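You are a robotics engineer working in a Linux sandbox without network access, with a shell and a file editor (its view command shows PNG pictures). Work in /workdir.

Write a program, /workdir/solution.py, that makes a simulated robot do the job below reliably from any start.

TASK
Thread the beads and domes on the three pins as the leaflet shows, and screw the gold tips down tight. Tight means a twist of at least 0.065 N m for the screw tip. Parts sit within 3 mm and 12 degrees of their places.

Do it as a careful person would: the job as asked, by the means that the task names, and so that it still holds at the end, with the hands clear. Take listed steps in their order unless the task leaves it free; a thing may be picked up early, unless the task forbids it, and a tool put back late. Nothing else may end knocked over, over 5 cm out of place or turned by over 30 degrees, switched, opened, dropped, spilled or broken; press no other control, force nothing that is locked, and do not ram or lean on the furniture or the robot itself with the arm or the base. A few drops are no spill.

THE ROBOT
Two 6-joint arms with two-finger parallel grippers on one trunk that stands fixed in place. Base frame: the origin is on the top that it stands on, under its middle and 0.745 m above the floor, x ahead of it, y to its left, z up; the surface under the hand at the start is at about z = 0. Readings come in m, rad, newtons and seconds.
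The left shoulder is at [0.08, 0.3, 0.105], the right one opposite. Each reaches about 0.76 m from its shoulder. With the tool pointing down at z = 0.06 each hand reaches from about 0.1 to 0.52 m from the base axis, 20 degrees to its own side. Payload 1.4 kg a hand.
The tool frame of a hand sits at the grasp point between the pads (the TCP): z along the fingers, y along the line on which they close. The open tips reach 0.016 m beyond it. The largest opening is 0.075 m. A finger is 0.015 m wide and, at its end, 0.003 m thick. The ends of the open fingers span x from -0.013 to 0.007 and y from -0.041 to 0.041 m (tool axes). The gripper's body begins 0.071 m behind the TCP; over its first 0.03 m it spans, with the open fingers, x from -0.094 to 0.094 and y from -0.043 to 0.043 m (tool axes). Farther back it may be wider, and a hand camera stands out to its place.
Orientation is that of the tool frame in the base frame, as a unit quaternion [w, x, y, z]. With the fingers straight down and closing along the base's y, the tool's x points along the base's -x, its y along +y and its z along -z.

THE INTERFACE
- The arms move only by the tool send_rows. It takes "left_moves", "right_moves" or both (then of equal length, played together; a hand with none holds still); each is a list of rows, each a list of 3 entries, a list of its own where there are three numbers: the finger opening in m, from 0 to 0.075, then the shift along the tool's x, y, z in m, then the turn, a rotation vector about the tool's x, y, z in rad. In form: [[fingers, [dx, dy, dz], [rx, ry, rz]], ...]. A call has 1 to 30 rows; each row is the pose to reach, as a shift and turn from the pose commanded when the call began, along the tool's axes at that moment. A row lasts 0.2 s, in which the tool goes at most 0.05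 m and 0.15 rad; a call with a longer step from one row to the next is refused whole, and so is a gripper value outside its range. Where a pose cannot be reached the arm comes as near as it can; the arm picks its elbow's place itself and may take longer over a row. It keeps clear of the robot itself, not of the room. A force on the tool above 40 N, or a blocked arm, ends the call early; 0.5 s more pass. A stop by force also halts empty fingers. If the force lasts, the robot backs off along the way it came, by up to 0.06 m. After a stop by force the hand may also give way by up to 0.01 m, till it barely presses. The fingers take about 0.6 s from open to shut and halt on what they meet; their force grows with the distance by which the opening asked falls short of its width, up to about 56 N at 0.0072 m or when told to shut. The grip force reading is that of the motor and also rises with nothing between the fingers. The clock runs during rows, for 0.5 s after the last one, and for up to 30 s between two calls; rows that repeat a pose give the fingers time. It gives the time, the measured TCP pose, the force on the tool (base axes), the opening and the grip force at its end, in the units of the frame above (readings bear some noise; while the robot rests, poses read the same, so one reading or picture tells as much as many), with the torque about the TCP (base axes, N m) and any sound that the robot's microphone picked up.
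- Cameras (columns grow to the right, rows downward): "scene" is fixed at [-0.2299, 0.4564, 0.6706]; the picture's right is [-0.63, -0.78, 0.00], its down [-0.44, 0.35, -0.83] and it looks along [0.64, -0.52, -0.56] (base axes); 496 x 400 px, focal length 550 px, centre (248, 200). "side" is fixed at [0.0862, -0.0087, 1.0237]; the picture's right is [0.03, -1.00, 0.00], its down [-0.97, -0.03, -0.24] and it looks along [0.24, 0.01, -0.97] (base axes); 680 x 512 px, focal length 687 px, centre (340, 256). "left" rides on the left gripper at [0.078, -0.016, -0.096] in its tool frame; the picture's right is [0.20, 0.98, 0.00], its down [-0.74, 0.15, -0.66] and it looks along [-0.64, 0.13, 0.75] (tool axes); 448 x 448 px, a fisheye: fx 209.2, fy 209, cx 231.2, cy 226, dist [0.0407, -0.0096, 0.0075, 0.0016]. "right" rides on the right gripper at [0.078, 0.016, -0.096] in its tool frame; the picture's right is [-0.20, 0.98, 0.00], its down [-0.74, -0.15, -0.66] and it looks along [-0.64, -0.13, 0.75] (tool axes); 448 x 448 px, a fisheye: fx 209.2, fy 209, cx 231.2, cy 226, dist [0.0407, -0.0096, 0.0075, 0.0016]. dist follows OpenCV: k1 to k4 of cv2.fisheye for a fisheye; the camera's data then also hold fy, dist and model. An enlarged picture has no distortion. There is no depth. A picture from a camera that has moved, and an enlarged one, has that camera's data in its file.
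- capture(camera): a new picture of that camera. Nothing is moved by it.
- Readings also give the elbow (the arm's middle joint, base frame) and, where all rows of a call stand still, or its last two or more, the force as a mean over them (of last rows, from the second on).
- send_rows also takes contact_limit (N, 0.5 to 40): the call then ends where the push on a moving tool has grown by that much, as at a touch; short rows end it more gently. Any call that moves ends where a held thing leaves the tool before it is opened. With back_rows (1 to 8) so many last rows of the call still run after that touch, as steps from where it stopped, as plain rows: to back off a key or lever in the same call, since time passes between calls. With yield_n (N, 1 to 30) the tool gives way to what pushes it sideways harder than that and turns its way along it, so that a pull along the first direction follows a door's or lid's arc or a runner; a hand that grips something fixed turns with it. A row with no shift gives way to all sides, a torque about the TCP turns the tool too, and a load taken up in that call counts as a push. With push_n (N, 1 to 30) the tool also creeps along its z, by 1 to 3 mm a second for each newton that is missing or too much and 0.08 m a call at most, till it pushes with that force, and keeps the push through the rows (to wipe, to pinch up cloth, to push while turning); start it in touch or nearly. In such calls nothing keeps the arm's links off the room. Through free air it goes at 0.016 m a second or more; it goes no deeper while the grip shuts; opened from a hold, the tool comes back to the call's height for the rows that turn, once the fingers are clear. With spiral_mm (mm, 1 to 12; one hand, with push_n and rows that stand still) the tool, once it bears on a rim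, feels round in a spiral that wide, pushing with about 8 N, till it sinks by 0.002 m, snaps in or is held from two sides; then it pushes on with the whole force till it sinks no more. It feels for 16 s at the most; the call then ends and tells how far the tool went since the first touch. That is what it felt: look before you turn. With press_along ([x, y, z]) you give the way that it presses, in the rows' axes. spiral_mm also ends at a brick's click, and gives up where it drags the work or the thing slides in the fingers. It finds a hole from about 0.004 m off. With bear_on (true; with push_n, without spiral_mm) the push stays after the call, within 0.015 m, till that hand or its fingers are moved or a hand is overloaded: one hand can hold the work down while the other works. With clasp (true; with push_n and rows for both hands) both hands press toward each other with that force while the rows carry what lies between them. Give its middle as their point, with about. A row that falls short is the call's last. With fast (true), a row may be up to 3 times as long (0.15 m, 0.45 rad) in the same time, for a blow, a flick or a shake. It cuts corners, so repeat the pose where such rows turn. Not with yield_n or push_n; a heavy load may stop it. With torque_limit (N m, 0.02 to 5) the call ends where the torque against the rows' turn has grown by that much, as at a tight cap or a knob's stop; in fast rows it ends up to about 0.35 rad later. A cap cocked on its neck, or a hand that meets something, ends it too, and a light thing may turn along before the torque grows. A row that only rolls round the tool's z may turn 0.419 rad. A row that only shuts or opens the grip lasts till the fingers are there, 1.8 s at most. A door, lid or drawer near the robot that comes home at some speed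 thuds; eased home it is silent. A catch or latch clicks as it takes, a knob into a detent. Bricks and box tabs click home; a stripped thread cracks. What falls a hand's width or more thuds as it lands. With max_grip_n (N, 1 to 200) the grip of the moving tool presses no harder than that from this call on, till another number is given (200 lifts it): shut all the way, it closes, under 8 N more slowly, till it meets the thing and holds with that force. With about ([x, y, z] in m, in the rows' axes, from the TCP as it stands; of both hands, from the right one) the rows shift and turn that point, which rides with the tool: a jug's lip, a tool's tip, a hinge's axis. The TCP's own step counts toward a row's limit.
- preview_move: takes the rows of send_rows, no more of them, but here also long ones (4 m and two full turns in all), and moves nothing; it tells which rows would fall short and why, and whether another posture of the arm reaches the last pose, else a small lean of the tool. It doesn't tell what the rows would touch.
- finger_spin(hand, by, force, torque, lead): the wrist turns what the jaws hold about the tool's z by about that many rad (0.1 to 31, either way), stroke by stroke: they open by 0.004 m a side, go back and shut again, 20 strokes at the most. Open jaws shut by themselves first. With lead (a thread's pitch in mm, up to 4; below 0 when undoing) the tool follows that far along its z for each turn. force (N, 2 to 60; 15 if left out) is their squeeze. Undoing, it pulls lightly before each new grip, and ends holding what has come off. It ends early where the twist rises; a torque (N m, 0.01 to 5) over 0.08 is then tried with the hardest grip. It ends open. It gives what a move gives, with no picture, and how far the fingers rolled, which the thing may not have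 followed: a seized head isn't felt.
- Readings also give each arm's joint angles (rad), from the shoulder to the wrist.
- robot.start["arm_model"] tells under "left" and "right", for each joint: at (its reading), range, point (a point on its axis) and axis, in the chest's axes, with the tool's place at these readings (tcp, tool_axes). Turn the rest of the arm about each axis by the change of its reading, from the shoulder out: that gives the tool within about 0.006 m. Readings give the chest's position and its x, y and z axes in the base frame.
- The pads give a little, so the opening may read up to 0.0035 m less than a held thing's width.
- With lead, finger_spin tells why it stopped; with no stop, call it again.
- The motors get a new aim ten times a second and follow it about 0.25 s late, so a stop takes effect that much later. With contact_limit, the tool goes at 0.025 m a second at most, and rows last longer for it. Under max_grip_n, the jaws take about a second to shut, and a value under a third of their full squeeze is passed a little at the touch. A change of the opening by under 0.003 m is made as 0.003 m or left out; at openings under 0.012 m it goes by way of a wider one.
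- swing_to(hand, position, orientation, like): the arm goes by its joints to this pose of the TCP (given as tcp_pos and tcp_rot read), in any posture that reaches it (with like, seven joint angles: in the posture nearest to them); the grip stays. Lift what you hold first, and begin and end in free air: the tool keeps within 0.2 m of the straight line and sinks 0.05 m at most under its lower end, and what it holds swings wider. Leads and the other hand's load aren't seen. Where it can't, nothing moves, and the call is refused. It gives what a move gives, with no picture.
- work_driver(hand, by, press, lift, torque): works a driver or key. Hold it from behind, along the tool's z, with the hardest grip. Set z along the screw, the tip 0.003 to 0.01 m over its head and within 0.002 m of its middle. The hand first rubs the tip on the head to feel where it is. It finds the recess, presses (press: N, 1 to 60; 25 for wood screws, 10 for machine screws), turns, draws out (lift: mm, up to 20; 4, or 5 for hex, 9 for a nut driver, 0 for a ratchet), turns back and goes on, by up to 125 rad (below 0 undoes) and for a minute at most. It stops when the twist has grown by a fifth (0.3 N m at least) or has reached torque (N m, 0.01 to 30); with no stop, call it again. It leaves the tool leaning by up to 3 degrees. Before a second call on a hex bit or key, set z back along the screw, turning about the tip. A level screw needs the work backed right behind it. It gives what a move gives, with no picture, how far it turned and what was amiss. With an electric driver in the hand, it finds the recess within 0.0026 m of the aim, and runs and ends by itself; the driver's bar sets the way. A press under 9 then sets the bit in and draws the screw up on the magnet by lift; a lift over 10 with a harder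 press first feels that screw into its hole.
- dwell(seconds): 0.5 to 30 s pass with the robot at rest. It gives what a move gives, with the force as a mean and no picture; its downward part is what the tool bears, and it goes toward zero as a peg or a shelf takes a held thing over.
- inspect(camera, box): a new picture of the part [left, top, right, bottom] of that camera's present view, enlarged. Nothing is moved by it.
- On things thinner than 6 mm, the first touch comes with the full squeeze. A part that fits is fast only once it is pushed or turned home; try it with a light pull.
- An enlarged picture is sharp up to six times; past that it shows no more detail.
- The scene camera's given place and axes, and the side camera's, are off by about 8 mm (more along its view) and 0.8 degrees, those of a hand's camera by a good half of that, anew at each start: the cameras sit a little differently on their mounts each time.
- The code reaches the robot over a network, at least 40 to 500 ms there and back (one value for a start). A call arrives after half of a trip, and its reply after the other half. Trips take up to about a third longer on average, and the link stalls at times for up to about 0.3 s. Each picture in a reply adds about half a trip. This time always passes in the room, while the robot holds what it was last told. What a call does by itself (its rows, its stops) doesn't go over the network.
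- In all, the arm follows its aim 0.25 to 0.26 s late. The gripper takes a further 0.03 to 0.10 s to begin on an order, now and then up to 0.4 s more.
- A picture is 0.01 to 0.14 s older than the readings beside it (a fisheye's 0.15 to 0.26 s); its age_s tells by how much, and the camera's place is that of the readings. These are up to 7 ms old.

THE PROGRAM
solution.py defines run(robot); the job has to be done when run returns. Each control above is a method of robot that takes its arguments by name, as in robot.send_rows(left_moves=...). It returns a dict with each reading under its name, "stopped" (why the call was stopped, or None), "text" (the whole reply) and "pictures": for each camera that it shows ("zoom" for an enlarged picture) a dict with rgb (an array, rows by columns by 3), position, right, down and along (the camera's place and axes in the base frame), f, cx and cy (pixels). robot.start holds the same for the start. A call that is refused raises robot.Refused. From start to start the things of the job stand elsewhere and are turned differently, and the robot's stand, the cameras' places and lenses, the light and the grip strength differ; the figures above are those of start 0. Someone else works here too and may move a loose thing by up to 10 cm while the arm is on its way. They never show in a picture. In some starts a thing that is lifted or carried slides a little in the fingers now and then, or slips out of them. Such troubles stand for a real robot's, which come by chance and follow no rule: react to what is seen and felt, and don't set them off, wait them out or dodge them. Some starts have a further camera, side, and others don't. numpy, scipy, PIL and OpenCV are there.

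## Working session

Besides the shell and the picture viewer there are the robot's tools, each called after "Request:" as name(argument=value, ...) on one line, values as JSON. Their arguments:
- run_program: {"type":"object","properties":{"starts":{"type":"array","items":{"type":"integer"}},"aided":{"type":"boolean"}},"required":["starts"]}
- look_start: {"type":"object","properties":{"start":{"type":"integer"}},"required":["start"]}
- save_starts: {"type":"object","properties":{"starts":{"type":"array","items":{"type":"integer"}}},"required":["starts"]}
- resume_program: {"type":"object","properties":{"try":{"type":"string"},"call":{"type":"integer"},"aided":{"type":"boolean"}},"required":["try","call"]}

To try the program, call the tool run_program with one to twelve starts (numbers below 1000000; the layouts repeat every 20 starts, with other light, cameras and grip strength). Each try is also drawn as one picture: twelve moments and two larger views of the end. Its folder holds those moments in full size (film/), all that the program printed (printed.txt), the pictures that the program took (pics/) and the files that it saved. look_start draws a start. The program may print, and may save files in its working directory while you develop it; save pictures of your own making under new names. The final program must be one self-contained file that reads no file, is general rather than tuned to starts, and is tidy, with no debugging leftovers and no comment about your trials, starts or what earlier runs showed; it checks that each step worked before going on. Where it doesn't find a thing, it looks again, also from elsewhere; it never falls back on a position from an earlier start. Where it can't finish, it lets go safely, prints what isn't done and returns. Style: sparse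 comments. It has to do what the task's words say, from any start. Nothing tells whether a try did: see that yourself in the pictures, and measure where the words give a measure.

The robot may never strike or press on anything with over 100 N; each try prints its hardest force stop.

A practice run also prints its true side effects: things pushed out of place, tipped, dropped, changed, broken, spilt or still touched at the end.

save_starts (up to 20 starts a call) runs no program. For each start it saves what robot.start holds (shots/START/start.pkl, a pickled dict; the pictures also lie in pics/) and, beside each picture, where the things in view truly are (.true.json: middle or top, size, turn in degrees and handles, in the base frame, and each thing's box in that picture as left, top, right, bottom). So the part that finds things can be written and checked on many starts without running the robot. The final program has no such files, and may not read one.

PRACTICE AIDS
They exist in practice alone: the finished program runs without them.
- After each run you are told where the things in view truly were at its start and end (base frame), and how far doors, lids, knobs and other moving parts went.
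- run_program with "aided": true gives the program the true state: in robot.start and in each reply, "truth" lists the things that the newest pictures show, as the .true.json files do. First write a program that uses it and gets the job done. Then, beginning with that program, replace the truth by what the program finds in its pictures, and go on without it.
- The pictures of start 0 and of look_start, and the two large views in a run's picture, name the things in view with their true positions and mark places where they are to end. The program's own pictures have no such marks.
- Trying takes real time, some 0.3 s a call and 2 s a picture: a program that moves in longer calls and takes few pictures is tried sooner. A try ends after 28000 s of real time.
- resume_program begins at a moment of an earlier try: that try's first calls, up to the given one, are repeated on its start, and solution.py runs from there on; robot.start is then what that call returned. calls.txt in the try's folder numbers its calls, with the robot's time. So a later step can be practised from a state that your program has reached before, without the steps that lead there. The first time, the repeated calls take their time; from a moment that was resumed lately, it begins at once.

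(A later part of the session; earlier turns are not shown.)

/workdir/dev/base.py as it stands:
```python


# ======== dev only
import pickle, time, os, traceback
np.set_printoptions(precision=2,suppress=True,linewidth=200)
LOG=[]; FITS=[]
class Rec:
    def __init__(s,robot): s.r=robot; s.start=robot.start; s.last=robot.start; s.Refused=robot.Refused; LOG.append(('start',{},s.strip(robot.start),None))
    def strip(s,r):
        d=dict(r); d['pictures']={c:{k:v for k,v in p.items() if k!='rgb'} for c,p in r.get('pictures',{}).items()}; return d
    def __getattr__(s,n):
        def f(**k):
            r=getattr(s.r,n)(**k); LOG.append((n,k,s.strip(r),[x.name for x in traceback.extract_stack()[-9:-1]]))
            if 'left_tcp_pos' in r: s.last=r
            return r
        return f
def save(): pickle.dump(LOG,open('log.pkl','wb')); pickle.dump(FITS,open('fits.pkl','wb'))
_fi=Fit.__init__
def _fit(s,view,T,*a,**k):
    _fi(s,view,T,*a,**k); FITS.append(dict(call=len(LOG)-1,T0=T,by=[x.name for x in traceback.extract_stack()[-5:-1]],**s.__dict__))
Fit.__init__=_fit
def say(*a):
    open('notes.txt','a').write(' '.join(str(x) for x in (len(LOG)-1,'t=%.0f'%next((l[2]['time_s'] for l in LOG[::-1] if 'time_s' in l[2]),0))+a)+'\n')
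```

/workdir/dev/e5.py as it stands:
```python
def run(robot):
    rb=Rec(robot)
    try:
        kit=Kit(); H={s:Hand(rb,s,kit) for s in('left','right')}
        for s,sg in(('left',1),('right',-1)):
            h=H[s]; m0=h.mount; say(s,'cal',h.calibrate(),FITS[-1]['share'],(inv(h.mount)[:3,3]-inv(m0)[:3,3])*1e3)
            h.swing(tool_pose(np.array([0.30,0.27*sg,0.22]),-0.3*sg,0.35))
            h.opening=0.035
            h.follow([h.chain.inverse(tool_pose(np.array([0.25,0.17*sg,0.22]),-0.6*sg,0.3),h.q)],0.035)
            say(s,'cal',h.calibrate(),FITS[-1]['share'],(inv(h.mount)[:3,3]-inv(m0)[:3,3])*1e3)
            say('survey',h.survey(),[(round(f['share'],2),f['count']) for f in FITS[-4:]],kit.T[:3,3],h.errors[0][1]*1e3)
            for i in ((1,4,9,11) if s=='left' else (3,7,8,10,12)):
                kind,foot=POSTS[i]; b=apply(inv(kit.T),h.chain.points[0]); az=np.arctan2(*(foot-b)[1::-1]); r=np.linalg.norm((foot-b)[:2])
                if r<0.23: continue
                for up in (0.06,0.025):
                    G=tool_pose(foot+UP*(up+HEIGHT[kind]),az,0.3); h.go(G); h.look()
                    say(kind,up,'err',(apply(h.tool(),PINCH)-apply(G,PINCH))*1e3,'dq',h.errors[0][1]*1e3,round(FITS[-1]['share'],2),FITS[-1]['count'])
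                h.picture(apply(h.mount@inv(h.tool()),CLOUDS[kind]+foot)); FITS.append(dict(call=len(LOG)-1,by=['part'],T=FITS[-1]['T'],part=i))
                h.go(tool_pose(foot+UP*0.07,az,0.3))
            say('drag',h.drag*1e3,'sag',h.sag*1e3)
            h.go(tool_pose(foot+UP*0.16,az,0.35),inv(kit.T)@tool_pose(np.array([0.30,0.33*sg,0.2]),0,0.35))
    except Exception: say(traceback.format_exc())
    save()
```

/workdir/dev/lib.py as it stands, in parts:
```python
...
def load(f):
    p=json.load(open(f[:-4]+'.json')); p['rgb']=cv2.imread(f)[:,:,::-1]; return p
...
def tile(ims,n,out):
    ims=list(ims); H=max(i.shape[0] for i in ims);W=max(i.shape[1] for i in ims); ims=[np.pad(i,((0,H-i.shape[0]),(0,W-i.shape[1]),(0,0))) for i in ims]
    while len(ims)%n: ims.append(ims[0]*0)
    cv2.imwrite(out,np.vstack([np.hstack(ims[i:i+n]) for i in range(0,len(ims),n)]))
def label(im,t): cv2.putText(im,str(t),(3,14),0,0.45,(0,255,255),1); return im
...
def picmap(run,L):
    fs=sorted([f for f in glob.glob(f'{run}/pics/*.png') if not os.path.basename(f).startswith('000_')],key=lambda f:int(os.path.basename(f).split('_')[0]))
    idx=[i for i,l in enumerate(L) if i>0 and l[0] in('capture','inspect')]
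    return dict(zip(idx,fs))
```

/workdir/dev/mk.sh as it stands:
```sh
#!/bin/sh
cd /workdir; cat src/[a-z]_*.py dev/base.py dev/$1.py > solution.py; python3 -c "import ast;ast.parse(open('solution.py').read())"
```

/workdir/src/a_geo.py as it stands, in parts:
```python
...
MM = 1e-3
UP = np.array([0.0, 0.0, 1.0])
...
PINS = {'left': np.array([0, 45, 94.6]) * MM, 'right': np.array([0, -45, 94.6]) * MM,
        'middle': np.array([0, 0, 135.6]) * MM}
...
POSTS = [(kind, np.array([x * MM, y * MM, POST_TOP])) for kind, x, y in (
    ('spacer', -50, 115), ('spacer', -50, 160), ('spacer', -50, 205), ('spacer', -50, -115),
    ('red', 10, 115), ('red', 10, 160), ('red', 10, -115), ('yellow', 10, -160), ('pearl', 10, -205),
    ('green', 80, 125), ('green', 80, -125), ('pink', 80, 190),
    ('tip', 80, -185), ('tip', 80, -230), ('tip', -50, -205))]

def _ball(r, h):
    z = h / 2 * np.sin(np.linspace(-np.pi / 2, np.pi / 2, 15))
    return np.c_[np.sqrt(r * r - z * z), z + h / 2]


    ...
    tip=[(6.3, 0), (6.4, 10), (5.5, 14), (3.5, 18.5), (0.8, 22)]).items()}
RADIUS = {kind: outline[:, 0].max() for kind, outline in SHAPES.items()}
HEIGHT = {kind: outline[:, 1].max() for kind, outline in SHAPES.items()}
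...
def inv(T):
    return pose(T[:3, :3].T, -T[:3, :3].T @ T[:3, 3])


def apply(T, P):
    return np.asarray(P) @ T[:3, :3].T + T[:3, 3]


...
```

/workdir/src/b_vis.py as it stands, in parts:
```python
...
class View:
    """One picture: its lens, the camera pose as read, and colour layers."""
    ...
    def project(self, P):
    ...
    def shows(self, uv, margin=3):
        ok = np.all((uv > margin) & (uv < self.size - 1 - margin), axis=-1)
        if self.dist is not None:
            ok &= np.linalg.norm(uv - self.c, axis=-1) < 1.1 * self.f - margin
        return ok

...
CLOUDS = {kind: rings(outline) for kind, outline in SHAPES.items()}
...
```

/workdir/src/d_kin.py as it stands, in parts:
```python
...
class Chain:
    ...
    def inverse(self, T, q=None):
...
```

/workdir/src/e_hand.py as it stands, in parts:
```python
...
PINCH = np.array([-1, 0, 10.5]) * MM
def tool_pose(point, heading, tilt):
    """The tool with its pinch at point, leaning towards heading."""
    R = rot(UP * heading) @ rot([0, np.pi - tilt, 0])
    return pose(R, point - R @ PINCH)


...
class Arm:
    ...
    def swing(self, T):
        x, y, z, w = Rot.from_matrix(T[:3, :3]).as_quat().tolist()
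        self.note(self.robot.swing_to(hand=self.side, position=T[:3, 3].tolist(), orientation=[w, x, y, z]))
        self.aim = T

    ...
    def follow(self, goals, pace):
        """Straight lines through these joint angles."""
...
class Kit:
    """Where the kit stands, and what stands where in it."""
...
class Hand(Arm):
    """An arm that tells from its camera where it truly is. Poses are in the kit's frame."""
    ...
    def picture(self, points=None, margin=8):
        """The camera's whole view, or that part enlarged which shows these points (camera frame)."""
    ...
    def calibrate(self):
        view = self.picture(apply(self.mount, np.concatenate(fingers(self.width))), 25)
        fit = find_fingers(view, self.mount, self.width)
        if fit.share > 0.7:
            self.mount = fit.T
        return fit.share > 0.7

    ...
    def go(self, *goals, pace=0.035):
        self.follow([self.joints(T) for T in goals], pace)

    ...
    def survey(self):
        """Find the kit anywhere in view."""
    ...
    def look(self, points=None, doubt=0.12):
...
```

```bash
cd /workdir; ls -dt runs/* | head -3; for d in $(ls -dt runs/* | head -3); do ls -l --time-style=full-iso $d | awk '{print $7,$9}' | tr '\n' ' '; cat $d/notes.txt; done
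```

```text
runs/008_start2
runs/008_start10
runs/008_start0
  00:00:00.000000000 calls.txt 21:06:06.975069195 film 00:00:00.000000000 film.png 21:06:02.326987089 fits.pkl 21:06:02.324917283 log.pkl 21:06:00.815504612 notes.txt 21:05:59.969212154 pics 21:04:58.603190202 printed.txt 21:04:58.303693774 solution.py 3 t=0 left cal True 0.7478260869565218 [-0.38 -1.11 -5.35]
6 t=6 left cal True 0.8791208791208791 [-0.5  -1.61 -5.15]
7 t=6 survey True [(np.float64(0.74), 252), (np.float64(0.74), 252), (np.float64(0.74), 252), (np.float64(0.73), 250)] [ 0.35 -0.06 -0.  ] [ 21.45  25.2  -26.71  27.9   29.96  14.07]
9 t=10 spacer 0.06 err [6.52 3.02 2.47] dq [ -2.54  35.18 -39.52  25.96  20.63 -14.  ] 0.77 271
11 t=12 spacer 0.025 err [1.19 0.79 0.73] dq [ -3.57  37.05 -41.65  26.55  23.44 -12.46] 0.73 252
15 t=17 red 0.06 err [0.74 3.42 3.52] dq [ -8.9   33.39 -44.2   43.28  21.63 -19.01] 0.89 527
17 t=20 red 0.025 err [ 2.96 -2.78  1.21] dq [ -9.77  36.21 -49.17  35.33  20.72 -20.41] 0.87 498
21 t=24 green 0.06 err [-0.59  1.57  3.04] dq [ -9.11  31.55 -47.34  43.01  21.42 -17.13] 0.79 468
23 t=27 green 0.025 err [ 1.54 -0.19 -2.89] dq [ -9.88  28.76 -45.64  39.62  20.76 -22.29] 0.83 519
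27 t=32 pink 0.06 err [ 0.08  0.81 -2.11] dq [ -8.68  20.17 -27.24  28.99  18.91 -15.97] 0.79 388
29 t=34 pink 0.025 err [-0.47  0.03 -0.22] dq [ -6.18  19.54 -30.78  28.65  17.35 -16.36] 0.79 356
31 t=37 drag [ 4.39 22.26 16.65 17.69 12.53 10.27] sag [ 0.42 -2.91  1.76 -1.96  1.53  1.27]
33 t=40 right cal True 0.9769230769230769 [-9.29  6.24  6.69]
36 t=45 right cal True 0.9652777777777778 [-9.14  6.08  6.52]
37 t=45 survey True [(np.float64(0.83), 331), (np.float64(0.83), 331), (np.float64(0.83), 332), (np.float64(0.83), 330)] [ 0.35 -0.06 -0.  ] [-89.29  58.2  -52.45  46.28 -66.24 -34.2 ]
39 t=49 spacer 0.06 err [-0.51  5.99 -0.82] dq [-75.38  58.64 -48.04  20.57 -64.62 -20.97] 0.84 418
41 t=51 spacer 0.025 err [-1.22  0.02 -0.41] dq [-76.3   58.5  -50.49  23.2  -64.3  -24.97] 0.88 381
45 t=56 yellow 0.06 err [-1.82  8.04  2.65] dq [-51.33  73.62 -76.81  43.04 -60.49   1.06] 0.95 520
47 t=58 yellow 0.025 err [3.24 0.26 1.09] dq [-49.73  74.07 -77.93  36.19 -59.67   2.42] 0.93 403
51 t=63 pearl 0.06 err [ 2.43  3.06 -0.73] dq [-43.38  87.06 -87.58  38.28 -60.75   6.77] 0.96 323
53 t=65 pearl 0.025 err [ 4.23  1.35 -0.14] dq [-41.84  84.4  -87.83  33.08 -58.23   8.62] 0.92 256
57 t=70 green 0.06 err [-4.51  7.33  2.31] dq [-37.68  73.17 -96.43  60.53 -56.02  10.28] 0.93 461
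59 t=72 green 0.025 err [ 2.47 -2.08 -3.67] dq [-39.23  69.26 -91.92  52.27 -57.23  12.26] 0.89 340
63 t=77 tip 0.06 err [ 2.25  0.87 -3.36] dq [ -33.46   86.23 -110.6    61.47  -56.19   16.29] 0.94 264
65 t=79 tip 0.025 err [2.56 3.35 0.47] dq [ -33.28   81.08 -107.58   53.17  -58.31   15.34] 0.86 248
67 t=82 drag [ 6.6  19.03 15.12 18.6  12.49 10.05] sag [-2.46 -1.81  1.82 -2.99  1.49  1.05]
  00:00:00.000000000 calls.txt 21:05:54.011068867 film 00:00:00.000000000 film.png 21:05:49.701338788 fits.pkl 21:05:49.699158022 log.pkl 21:05:47.796386534 notes.txt 21:05:47.065941019 pics 21:04:58.418771899 printed.txt 21:04:58.128280326 solution.py 3 t=0 left cal True 0.8257575757575758 [-3.39  3.72  8.97]
6 t=5 left cal True 0.893048128342246 [-3.03  4.06  8.51]
7 t=5 survey True [(np.float64(0.85), 383), (np.float64(0.85), 383), (np.float64(0.85), 383), (np.float64(0.85), 383)] [ 0.34  0.14 -0.  ] [52.71 -6.41 -1.92 -1.42 78.3  35.71]
9 t=8 red 0.06 err [-1.49  5.35  0.78] dq [ 25.81 -22.76  11.06  -6.22  55.8   14.07] 0.9 537
11 t=10 red 0.025 err [-0.32 -0.89 -0.74] dq [ 26.75 -24.47  12.38  -5.75  57.31  12.88] 0.91 542
15 t=14 green 0.06 err [-3.06  2.4  -4.48] dq [ 22.04 -27.1   23.01 -11.58  55.11  10.89] 0.88 379
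17 t=16 green 0.025 err [ 0.47 -0.6   0.32] dq [ 24.18 -25.69  21.6  -17.35  58.76  11.54] 0.87 340
21 t=19 pink 0.06 err [-3.49  4.03  2.06] dq [ 16.37 -30.53  27.12 -12.29  54.62   8.34] 0.87 248
23 t=21 pink 0.025 err [ 0.13 -3.13  1.86] dq [ 20.89 -30.5   26.15 -15.28  54.24  12.07] 0.85 253
25 t=23 drag [ 4.88 15.72 14.26 17.08 10.87 10.03] sag [ 3.04 -5.28 -2.   -2.16  0.85  1.03]
27 t=26 right cal True 0.9603174603174603 [-6.39  2.56  1.57]
30 t=29 right cal True 0.9116022099447514 [-5.96  2.86  1.14]
31 t=29 survey True [(np.float64(0.75), 246), (np.float64(0.74), 240), (np.float64(0.75), 246), (np.float64(0.74), 240)] [ 0.34  0.14 -0.  ] [ 17.85 -17.93  12.73  -9.54  35.68  64.78]
33 t=33 spacer 0.06 err [ 0.22 -4.07 -4.34] dq [ 14.11 -11.19  18.15 -13.8   36.36  54.97] 0.95 280
35 t=35 spacer 0.025 err [ 1.05 -0.42 -1.69] dq [ 14.51  -8.63  14.67 -15.7   40.62  58.17] 0.83 245
39 t=39 yellow 0.06 err [ 0.24 -3.05  1.76] dq [ 12.93 -15.87  22.06 -16.1   38.85  57.76] 0.9 519
41 t=41 yellow 0.025 err [ 1.06  1.03 -2.22] dq [ 11.97 -12.32  17.09 -15.78  36.58  57.94] 0.87 502
45 t=45 pearl 0.06 err [-0.38 -0.58 -0.93] dq [ 10.6  -11.19  14.58 -12.54  32.95  56.98] 0.87 461
47 t=47 pearl 0.025 err [-0.74  0.4  -0.84] dq [  9.59 -12.28  13.46 -13.92  30.08  52.95] 0.81 426
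51 t=51 green 0.06 err [-0.79  0.07 -0.41] dq [ 13.14 -22.62  39.99 -17.79  35.3   54.78] 0.85 501
53 t=53 green 0.025 err [ 0.68  1.06 -5.5 ] dq [ 13.51 -23.76  37.91 -36.36  37.2   57.91] 0.76 429
57 t=57 tip 0.06 err [ 3.09 -2.87  0.29] dq [  8.01 -19.86  32.99 -24.64  34.98  57.27] 0.83 376
59 t=59 tip 0.025 err [0.81 5.44 0.9 ] dq [ 12.57 -17.87  29.6  -26.    35.58  57.35] 0.83 331
61 t=61 drag [ 5.33 19.96 14.92 21.03 12.87 10.98] sag [  2.92   5.97 -10.69   4.2    0.19  -0.87]
  00:00:00.000000000 calls.txt 21:05:53.695068859 film 00:00:00.000000000 film.png 21:05:49.122758989 fits.pkl 21:05:49.120481863 log.pkl 21:05:47.696814344 notes.txt 21:05:46.873519169 pics 21:04:58.996530599 printed.txt 21:04:58.706398546 solution.py 3 t=0 left cal True 0.775 [-1.41  2.08 -2.66]
6 t=4 left cal True 0.8852459016393442 [-1.37  2.02 -2.05]
7 t=4 survey True [(np.float64(0.76), 269), (np.float64(0.76), 271), (np.float64(0.76), 270), (np.float64(0.76), 271)] [ 0.36 -0.03  0.  ] [ 32.92  27.4  -18.14  24.15  47.62  22.01]
9 t=7 spacer 0.06 err [1.98 6.34 0.36] dq [ 14.09  36.43 -33.12  42.48  40.19   1.96] 0.83 252
11 t=8 spacer 0.025 err [1.85 0.4  1.17] dq [ 11.86  38.75 -37.49  42.59  37.83  -0.91] 0.75 248
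15 t=11 red 0.06 err [ 2.25 -0.21  3.52] dq [  8.91  35.39 -40.71  36.85  38.09  -4.28] 0.87 524
17 t=13 red 0.025 err [-4.76 -0.78 -2.49] dq [  5.71  36.33 -43.08  52.4   33.2   -6.34] 0.86 476
21 t=16 green 0.06 err [-0.35  2.58 -0.59] dq [ 11.62  31.54 -43.05  39.56  39.24   0.21] 0.8 480
23 t=18 green 0.025 err [-6.59  3.14 -5.28] dq [  9.97  31.75 -44.64  57.42  38.38   0.13] 0.81 492
27 t=20 pink 0.06 err [ 2.17 -4.99 -2.49] dq [ 16.61  25.2  -30.74  39.5   39.82   5.26] 0.81 373
29 t=22 pink 0.025 err [-0.36 -0.53 -3.81] dq [ 16.79  21.94 -30.63  42.08  41.33   3.66] 0.81 306
31 t=24 drag [ 8.82 22.18 18.18 19.21 13.51 11.93] sag [ 3.51  1.31 -1.35 -0.22  2.45  2.93]
33 t=26 right cal True 1.0 [-3.59 -5.01  1.66]
36 t=30 right cal True 0.9572192513368984 [-3.54 -5.09  2.04]
37 t=30 survey True [(np.float64(0.8), 267), (np.float64(0.8), 268), (np.float64(0.8), 269), (np.float64(0.8), 268)] [ 0.36 -0.03  0.  ] [-58.5   28.6  -28.6   38.58 -17.85 -53.47]
39 t=33 spacer 0.06 err [-6.05  2.79  0.97] dq [-43.59  21.63 -21.5   37.34 -16.6  -41.22] 0.88 360
41 t=34 spacer 0.025 err [1.26 0.74 1.25] dq [-44.99  18.9  -20.    34.94 -17.22 -41.95] 0.83 350
45 t=37 yellow 0.06 err [ 0.88  3.47 -0.47] dq [-31.78  29.93 -35.37  34.86 -16.62 -27.27] 0.94 504
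47 t=39 yellow 0.025 err [-4.61 -2.86 -4.85] dq [-32.7   30.21 -37.    41.35 -15.08 -27.61] 0.9 425
51 t=42 pearl 0.06 err [1.32 0.1  1.68] dq [-30.35  39.65 -43.82  34.22 -17.78 -25.44] 0.93 339
53 t=43 pearl 0.025 err [ 4.09  0.96 -1.32] dq [-28.28  34.32 -42.02  37.41 -16.14 -23.03] 0.91 253
57 t=47 green 0.06 err [-3.11  4.24  2.68] dq [-22.54  30.56 -44.53  40.75 -10.65 -20.28] 0.89 428
59 t=48 green 0.025 err [-1.38  0.8  -0.81] dq [-24.13  29.55 -44.62  45.91 -11.29 -19.9 ] 0.88 371
63 t=51 tip 0.06 err [ 2.08  1.04 -1.69] dq [-23.43  40.46 -55.81  42.71 -14.5  -19.17] 0.91 253
65 t=53 tip 0.025 err [ 3.68  1.27 -0.57] dq [-23.55  34.77 -52.    37.46 -16.32 -21.62] 0.85 238
67 t=55 drag [ 2.86 22.92 15.89 15.34 12.29  7.85] sag [-2.77  1.59 -7.9  -0.83  1.29 -1.15]
```

```bash
cd /workdir; cat >> dev/lib.py <<'E'
def openrun(run):
    L=pickle.load(open(run+'/log.pkl','rb')); F=pickle.load(open(run+'/fits.pkl','rb')); return L,F,picmap(run,L)
class O:
    def __init__(s,d): s.__dict__.update(d)
E
cat > dev/t10.py <<'E'
exec(open('/workdir/dev/lib.py').read())
ims=[]
for run in('runs/008_start0',):
    L,F,PM=openrun(run)
    for f in F:
        if f['by']==['part']:
            v=View(load(PM[f['call']])); kind,foot=POSTS[f['part']]; uv=v.project(apply(f['T'],CLOUDS[kind]+foot)); c=uv.mean(0); h=np.ptp(uv,axis=0).max()*0.65; k=500/(2*h)
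            M=np.array([[k,0,-(c[0]-h)*k],[0,k,-(c[1]-h)*k]]); im=cv2.warpAffine(v.rgb[:,:,::-1].astype(np.uint8),M,(500,500),flags=cv2.INTER_CUBIC)
            cv2.polylines(im,[(cv2.convexHull(((uv-c+h)*k).astype(np.float32))*16).astype(int)],True,(255,0,0),1,cv2.LINE_AA,4); ims.append(label(im,'%s f=%.0f'%(kind,v.f)))
tile(ims,3,'viz/a.png')
E
rm viz/a.png; python3 dev/t10.py
```

```text
(no output)
```

View /workdir/viz/a.png

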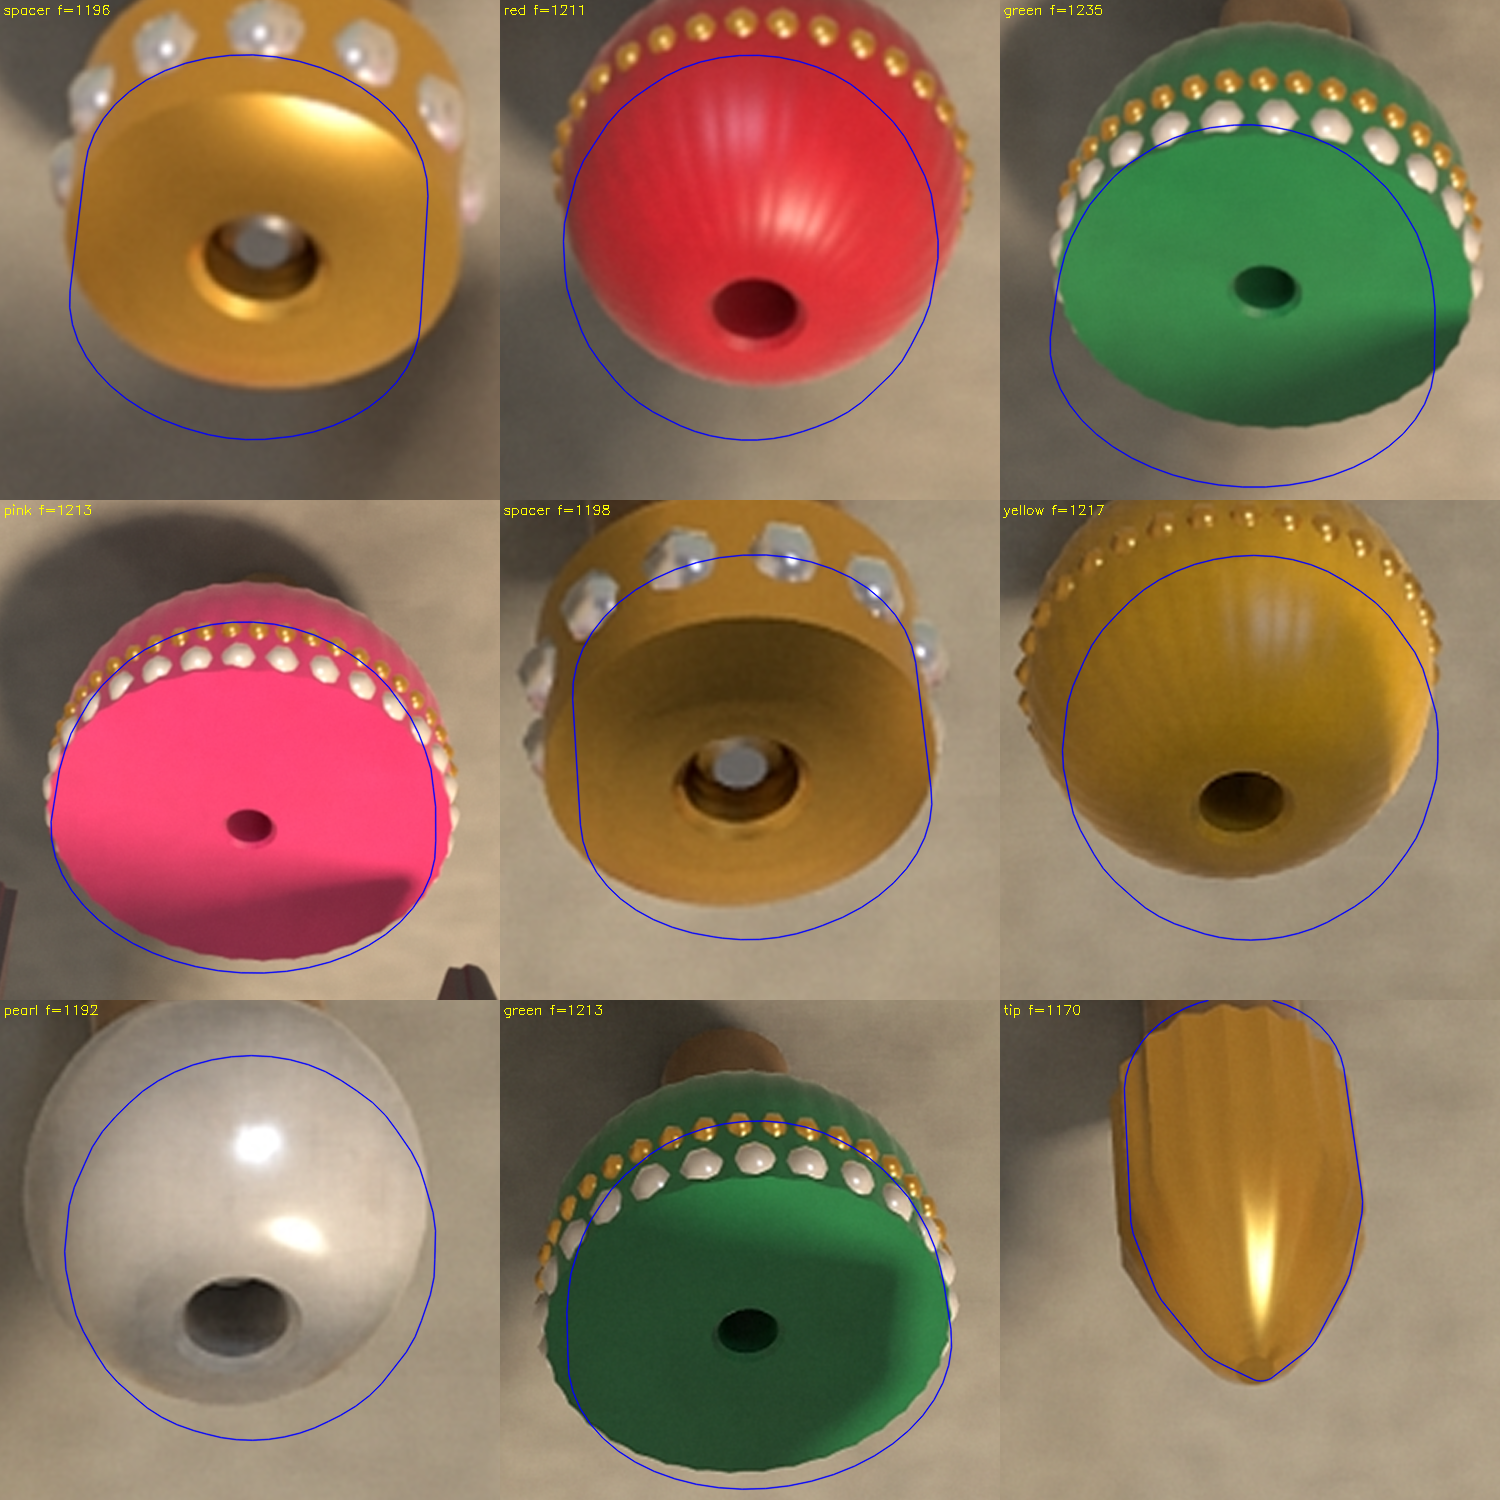

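```bash
cd /workdir; sed -e 's/az,0.3)/az,0.55)/g' -e 's/(0.06,0.025)/(0.05,0.016)/' -e 's/h.opening=0.035/h.opening=0.055/' dev/e5.py > dev/e6.py; python3 - <<'E'
s=open('/workdir/src/a_geo.py').read()
a=s.index('def _ball'); b=s.index('RADIUS =')
s=s[:a]+'''def _ball(r, half, h):
    z = h / 2 * np.sin(np.linspace(-1.2, 1.2, 17)) / np.sin(1.2)
    return np.c_[r * np.sqrt(1 - (z / half) ** 2), z + h / 2]


def _bowl(r, half, middle, h):
    z = h * np.linspace(0, 1, 13) ** 1.5
    return np.c_[r * np.sqrt(1 - (np.minimum(z - middle, 0) / half) ** 2), z]


# Outlines as (radius, height over the part's foot).
SHAPES = {k: np.array(v, float) * MM for k, v in dict(
    spacer=[(5, 0), (6.5, 1), (6.5, 7), (5, 8)], red=_ball(9.5, 9.2, 17), yellow=_ball(9.5, 9.2, 17),
    pearl=_ball(7.5, 7.2, 13), green=_bowl(13, 16.5, 16, 16), pink=_bowl(17, 19.5, 19, 19),
    tip=[(6.5, 0), (6.5, 10), (5.7, 14), (3.7, 18.5), (1, 22)]).items()}
'''+s[b:]
open('/workdir/src/a_geo.py','w').write(s)
E
dev/mk.sh e6
```

```text
(no output)
```

Request:
run_program(starts=[1,18], aided=true)

```text
start 1: the program ran to its end; ended at 74 s after 68 calls; force stops 0; side effects: none; picture: runs/009_start1/film.png
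truly, at the start (base frame, m): spacer bead middle [0.281, 0.113, 0.023], turned -85.0 degrees; silk bead middle [0.341, 0.119, 0.028], turned -85.0 degrees; small dome middle [0.409, 0.135, 0.027], turned -85.0 degrees; spacer bead middle [0.277, 0.158, 0.023], turned -85.0 degrees; silk bead middle [0.336, 0.163, 0.028], turned -85.0 degrees; small dome middle [0.433, -0.114, 0.027], turned -85.0 degrees; spacer bead middle [0.273, 0.203, 0.023], turned -85.0 degrees; silk bead middle [0.366, -0.155, 0.028], turned -85.0 degrees; pearl bead middle [0.37, -0.2, 0.026], turned -85.0 degrees; silk bead middle [0.362, -0.11, 0.028], turned -85.0 degrees; spacer bead middle [0.302, -0.116, 0.023], turned -85.0 degrees; large dome middle [0.403, 0.2, 0.028], turned -85.0 degrees; screw tip middle [0.438, -0.174, 0.03], turned -85.0 degrees; screw tip middle [0.442, -0.218, 0.03], turned -85.0 degrees; screw tip middle [0.311, -0.206, 0.03], turned -85.0 degrees; orange t-shirt middle [0.323, 0.443, 0.032], its own corners (two of the hem, then the upper outer ends) [[0.245, 0.431, 0.001], [0.316, 0.446, 0.001], [0.382, 0.349, 0.001], [0.262, 0.514, 0.001]], the middle of its top edge [0.409, 0.428, 0.005], 20% lying open
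truly, at the end (base frame, m): spacer bead middle [0.281, 0.113, 0.023], turned -85.0 degrees; silk bead middle [0.341, 0.119, 0.028], turned -85.0 degrees; small dome middle [0.409, 0.135, 0.027], turned -85.0 degrees; spacer bead middle [0.277, 0.158, 0.023], turned -85.0 degrees; silk bead middle [0.336, 0.163, 0.028], turned -85.0 degrees; small dome middle [0.433, -0.114, 0.027], turned -85.0 degrees; spacer bead middle [0.273, 0.203, 0.023], turned -85.0 degrees; silk bead middle [0.366, -0.155, 0.028], turned -85.0 degrees; pearl bead middle [0.37, -0.2, 0.026], turned -85.0 degrees; silk bead middle [0.362, -0.11, 0.028], turned -85.0 degrees; spacer bead middle [0.302, -0.116, 0.023], turned -85.0 degrees; large dome middle [0.403, 0.2, 0.028], turned -85.0 degrees; screw tip middle [0.438, -0.174, 0.03], turned -85.0 degrees; screw tip middle [0.442, -0.218, 0.03], turned -85.0 degrees; screw tip middle [0.311, -0.206, 0.03], turned -85.0 degrees; orange t-shirt middle [0.323, 0.443, 0.032], its own corners (two of the hem, then the upper outer ends) [[0.245, 0.431, 0.001], [0.316, 0.446, 0.001], [0.382, 0.349, 0.001], [0.262, 0.514, 0.001]], the middle of its top edge [0.409, 0.428, 0.005], 20% lying open

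start 18: the program ran to its end; ended at 56 s after 68 calls; force stops 0; side effects: none; picture: runs/009_start18/film.png
truly, at the start (base frame, m): spacer bead middle [0.269, 0.051, 0.023], turned -89.0 degrees; silk bead middle [0.329, 0.052, 0.028], turned -89.0 degrees; small dome middle [0.399, 0.064, 0.027], turned -89.0 degrees; spacer bead middle [0.268, 0.096, 0.023], turned -89.0 degrees; silk bead middle [0.328, 0.097, 0.028], turned -89.0 degrees; small dome middle [0.405, -0.186, 0.027], turned -89.0 degrees; spacer bead middle [0.267, 0.141, 0.023], turned -89.0 degrees; silk bead middle [0.335, -0.222, 0.028], turned -89.0 degrees; pearl bead middle [0.336, -0.267, 0.026], turned -89.0 degrees; silk bead middle [0.334, -0.177, 0.028], turned -89.0 degrees; spacer bead middle [0.274, -0.179, 0.023], turned -89.0 degrees; large dome middle [0.398, 0.129, 0.028], turned -89.0 degrees; screw tip middle [0.406, -0.246, 0.03], turned -89.0 degrees; screw tip middle [0.407, -0.291, 0.03], turned -89.0 degrees; screw tip middle [0.276, -0.269, 0.03], turned -89.0 degrees; orange t-shirt middle [0.335, 0.377, 0.032], its own corners (two of the hem, then the upper outer ends) [[0.256, 0.371, 0.001], [0.328, 0.381, 0.001], [0.386, 0.279, 0.001], [0.279, 0.453, 0.001]], the middle of its top edge [0.419, 0.356, 0.005], 20% lying open
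truly, at the end (base frame, m): spacer bead middle [0.269, 0.051, 0.023], turned -89.0 degrees; silk bead middle [0.329, 0.052, 0.028], turned -89.0 degrees; small dome middle [0.399, 0.064, 0.027], turned -89.0 degrees; spacer bead middle [0.268, 0.096, 0.023], turned -89.0 degrees; silk bead middle [0.328, 0.097, 0.028], turned -89.0 degrees; small dome middle [0.405, -0.186, 0.027], turned -89.0 degrees; spacer bead middle [0.267, 0.141, 0.023], turned -89.0 degrees; silk bead middle [0.335, -0.222, 0.028], turned -89.0 degrees; pearl bead middle [0.336, -0.267, 0.026], turned -89.0 degrees; silk bead middle [0.334, -0.177, 0.028], turned -89.0 degrees; spacer bead middle [0.274, -0.179, 0.023], turned -89.0 degrees; large dome middle [0.398, 0.129, 0.028], turned -89.0 degrees; screw tip middle [0.406, -0.246, 0.03], turned -89.0 degrees; screw tip middle [0.407, -0.291, 0.03], turned -89.0 degrees; screw tip middle [0.276, -0.269, 0.03], turned -89.0 degrees; orange t-shirt middle [0.335, 0.377, 0.032], its own corners (two of the hem, then the upper outer ends) [[0.256, 0.371, 0.001], [0.328, 0.381, 0.001], [0.386, 0.279, 0.001], [0.279, 0.453, 0.001]], the middle of its top edge [0.419, 0.356, 0.005], 20% lying open
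```

```bash
cd /workdir; cut -c1-110 runs/009_start1/notes.txt; sed -i "s#runs/008_start0#runs/009_start1#" dev/t10.py; rm viz/a.png; python3 dev/t10.py
```

```text
3 t=0 left cal True 0.7622950819672131 [ 0.25  5.77 -0.25]
6 t=5 left cal True 0.9452054794520548 [ 0.23  5.74 -0.1 ]
7 t=5 survey True [(np.float64(0.85), 271), (np.float64(0.85), 271), (np.float64(0.85), 271), (np.float64(0.85
9 t=8 spacer 0.05 err [ 2.37 -0.63  1.58] dq [  6.7   94.45 -45.26  21.42  13.68   2.23] 0.84 246
11 t=11 spacer 0.016 err [-1.09  4.15  1.48] dq [  1.08  98.98 -49.21  25.16   9.19  -2.21] 0.82 193
15 t=15 red 0.05 err [-1.5   0.09  8.  ] dq [  4.71  80.13 -59.54  58.23  10.24   0.3 ] 0.83 432
17 t=17 red 0.016 err [ 1.2  -0.81  0.46] dq [  4.94  83.48 -67.55  57.44  11.47   1.41] 0.76 349
21 t=21 green 0.05 err [-0.37 -3.03  6.54] dq [ 15.99  76.84 -75.58  76.07  17.18  11.5 ] 0.81 515
23 t=23 green 0.016 err [ 0.56 -2.46  2.22] dq [ 15.2   78.3  -81.05  73.86  17.08  10.1 ] 0.81 486
27 t=27 pink 0.05 err [-0.8  -3.48 -4.2 ] dq [ 29.2   77.56 -65.92  63.56  23.47  23.5 ] 0.84 298
29 t=29 pink 0.016 err [ 1.55 -1.72  0.88] dq [ 29.37  78.45 -72.9   62.05  24.28  21.24] 0.81 233
31 t=31 drag [ 3.26 10.63 12.82 22.82 10.76  7.12] sag [-1.26  0.55 -6.55  0.64 -1.07 -4.12]
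33 t=34 right cal True 0.967741935483871 [-0.77 -0.99  3.  ]
36 t=38 right cal True 0.9459459459459459 [-0.68 -0.6   3.4 ]
37 t=38 survey True [(np.float64(0.77), 262), (np.float64(0.77), 260), (np.float64(0.77), 261), (np.float64(0.
39 t=42 spacer 0.05 err [-0.28  4.54 -7.59] dq [-107.78   10.53    1.61   72.82  -68.12  -64.11] 0.82 315
41 t=44 spacer 0.016 err [ 0.48  0.3  -6.65] dq [-107.33   14.08   -0.8    65.45  -62.16  -64.3 ] 0.77 218
45 t=48 yellow 0.05 err [ 1.43  6.6  -4.89] dq [-85.68  27.62 -16.65  78.1  -54.07 -40.7 ] 0.87 466
47 t=50 yellow 0.016 err [ 1.44 -1.31 -0.48] dq [-86.02  33.27 -21.48  72.09 -55.3  -42.57] 0.85 431
51 t=54 pearl 0.05 err [ 2.05 -0.42 -1.59] dq [-83.49  39.48 -17.67  65.87 -53.94 -40.12] 0.85 323
53 t=56 pearl 0.016 err [-1.79 -2.06 -1.93] dq [-84.61  43.21 -26.19  66.74 -53.67 -40.85] 0.82 288
57 t=60 green 0.05 err [-7.47  1.58  0.4 ] dq [-75.25  23.19 -18.34  83.61 -48.55 -35.72] 0.91 477
59 t=62 green 0.016 err [-3.68  3.04 -2.09] dq [-74.51  25.46 -22.11  76.25 -45.83 -33.17] 0.89 389
63 t=66 tip 0.05 err [ 0.95  2.85 -5.73] dq [-72.94  34.63 -24.96  81.7  -48.76 -32.12] 0.94 273
65 t=68 tip 0.016 err [-2.51  1.61  1.15] dq [-71.17  34.54 -28.24  79.43 -45.52 -30.04] 0.94 262
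67 t=71 drag [ 4.39 14.15 12.91 20.81 10.05  8.27] sag [-1.42 -4.01 -5.69  1.95 -0.95 -0.73]
```

View /workdir/viz/a.png

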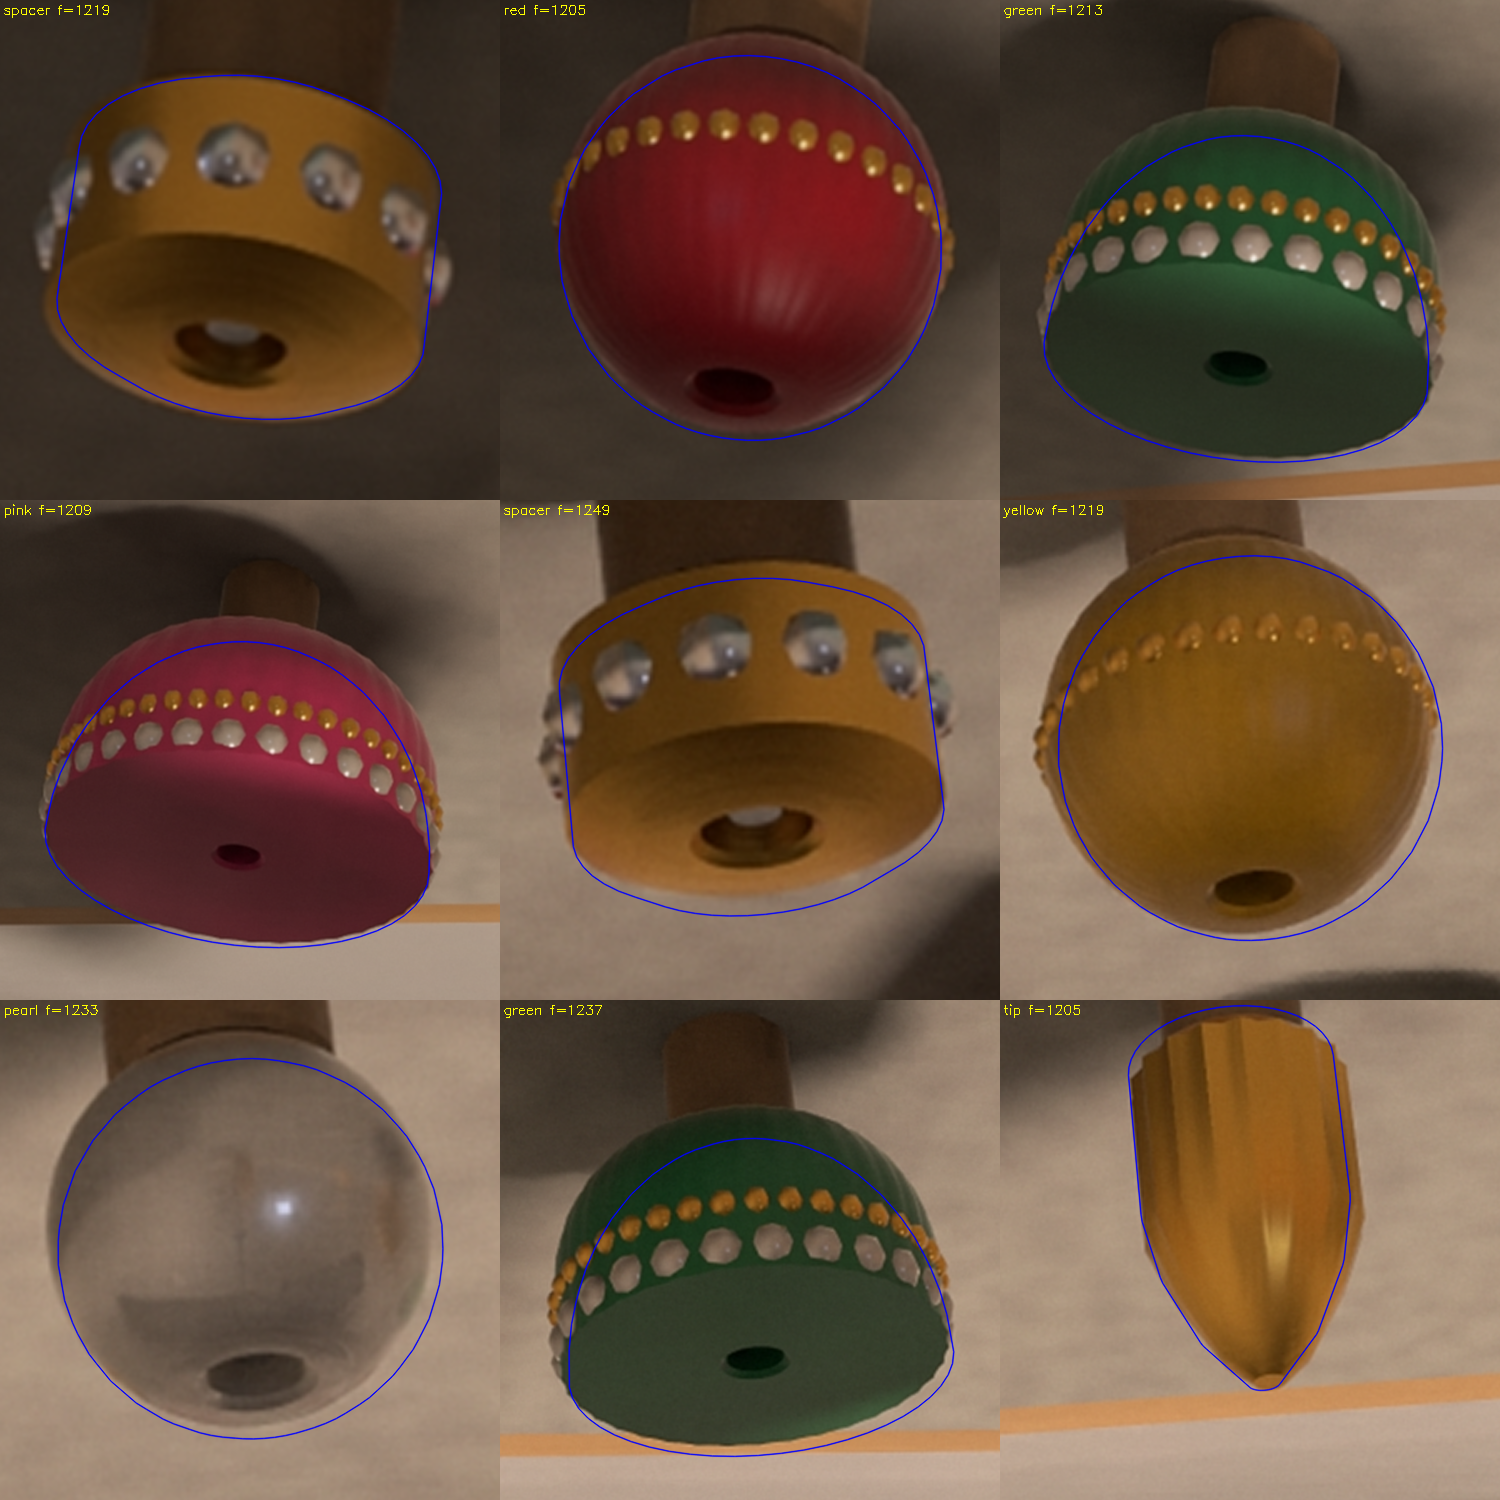

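```bash
cd /workdir; cat > dev/e7.py <<'E'
def run(robot):
    rb=Rec(robot)
    try:
        kit=Kit(); H={s:Hand(rb,s,kit) for s in('left','right')}
        for s,sg in(('left',1),('right',-1)):
            h=H[s]
            h.swing(tool_pose(np.array([0.30,0.27*sg,0.22]),-0.3*sg,0.35))
            h.opening=0.06
            h.follow([h.chain.inverse(tool_pose(np.array([0.25,0.17*sg,0.22]),-0.6*sg,0.3),h.q)],0.035)
            h.calibrate(); h.survey(); b=apply(inv(kit.T),h.chain.points[0])
            for p,tilt in (((0,0,0.165),0.5),((0,0.045*sg,0.125),0.5),((0.0,0.06*sg,0.13),0.8),((0.02,0.15*sg,0.07),0.55),((0.08,0.16*sg,0.062),0.65),((0.09,0.2*sg,0.075),0.3),((-0.03,0.16*sg,0.06),0.55),((0.03,0.19*sg,0.07),0.25)):
                p=np.array(p); az=np.arctan2(*(p-b)[1::-1]); h.go(tool_pose(p,az,tilt)); h.look(); T1=FITS[-1]['T']
                rb.dwell(seconds=0.5); h.look(doubt=0.03); T=FITS[-1]['T']; FITS[-1]['by']=['pose']
                say(s,p,'settle',(apply(inv(T1)@h.mount,PINCH)-apply(inv(T)@h.mount,PINCH))*1e3,round(FITS[-1]['share'],2),FITS[-1]['count'])
                for u,v in((130,150),(230,90),(330,150)): rb.inspect(camera=s,box=[u-75,v-75,u+75,v+75])
                if p[2]>0.1:
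                    h.picture(apply(T,np.array([[0,-0.055,0.045],[0,0.055,0.045]])));
                    for pin in PINS.values():
                        if pin[1]*sg>=0: h.picture(apply(T,pin[None]))
                else:
                    eye=inv(T)[:3,3]
                    for kind,foot in sorted([q for q in POSTS if h.lens.shows(h.lens.project(apply(T,q[1])),50)],key=lambda q:np.linalg.norm(q[1]-eye))[:3]): h.picture(apply(T,CLOUDS[kind]+foot))
            h.go(tool_pose(p+UP*0.12,az,0.35),inv(kit.T)@tool_pose(np.array([0.30,0.33*sg,0.2]),0,0.35))
    except Exception: say(traceback.format_exc())
    save()
E
dev/mk.sh e7
```

```text
Traceback (most recent call last):
  File "<string>", line 1, in <module>
    import ast;ast.parse(open('solution.py').read())
               ~~~~~~~~~^^^^^^^^^^^^^^^^^^^^^^^^^^^^
SyntaxError: unmatched ')'
```

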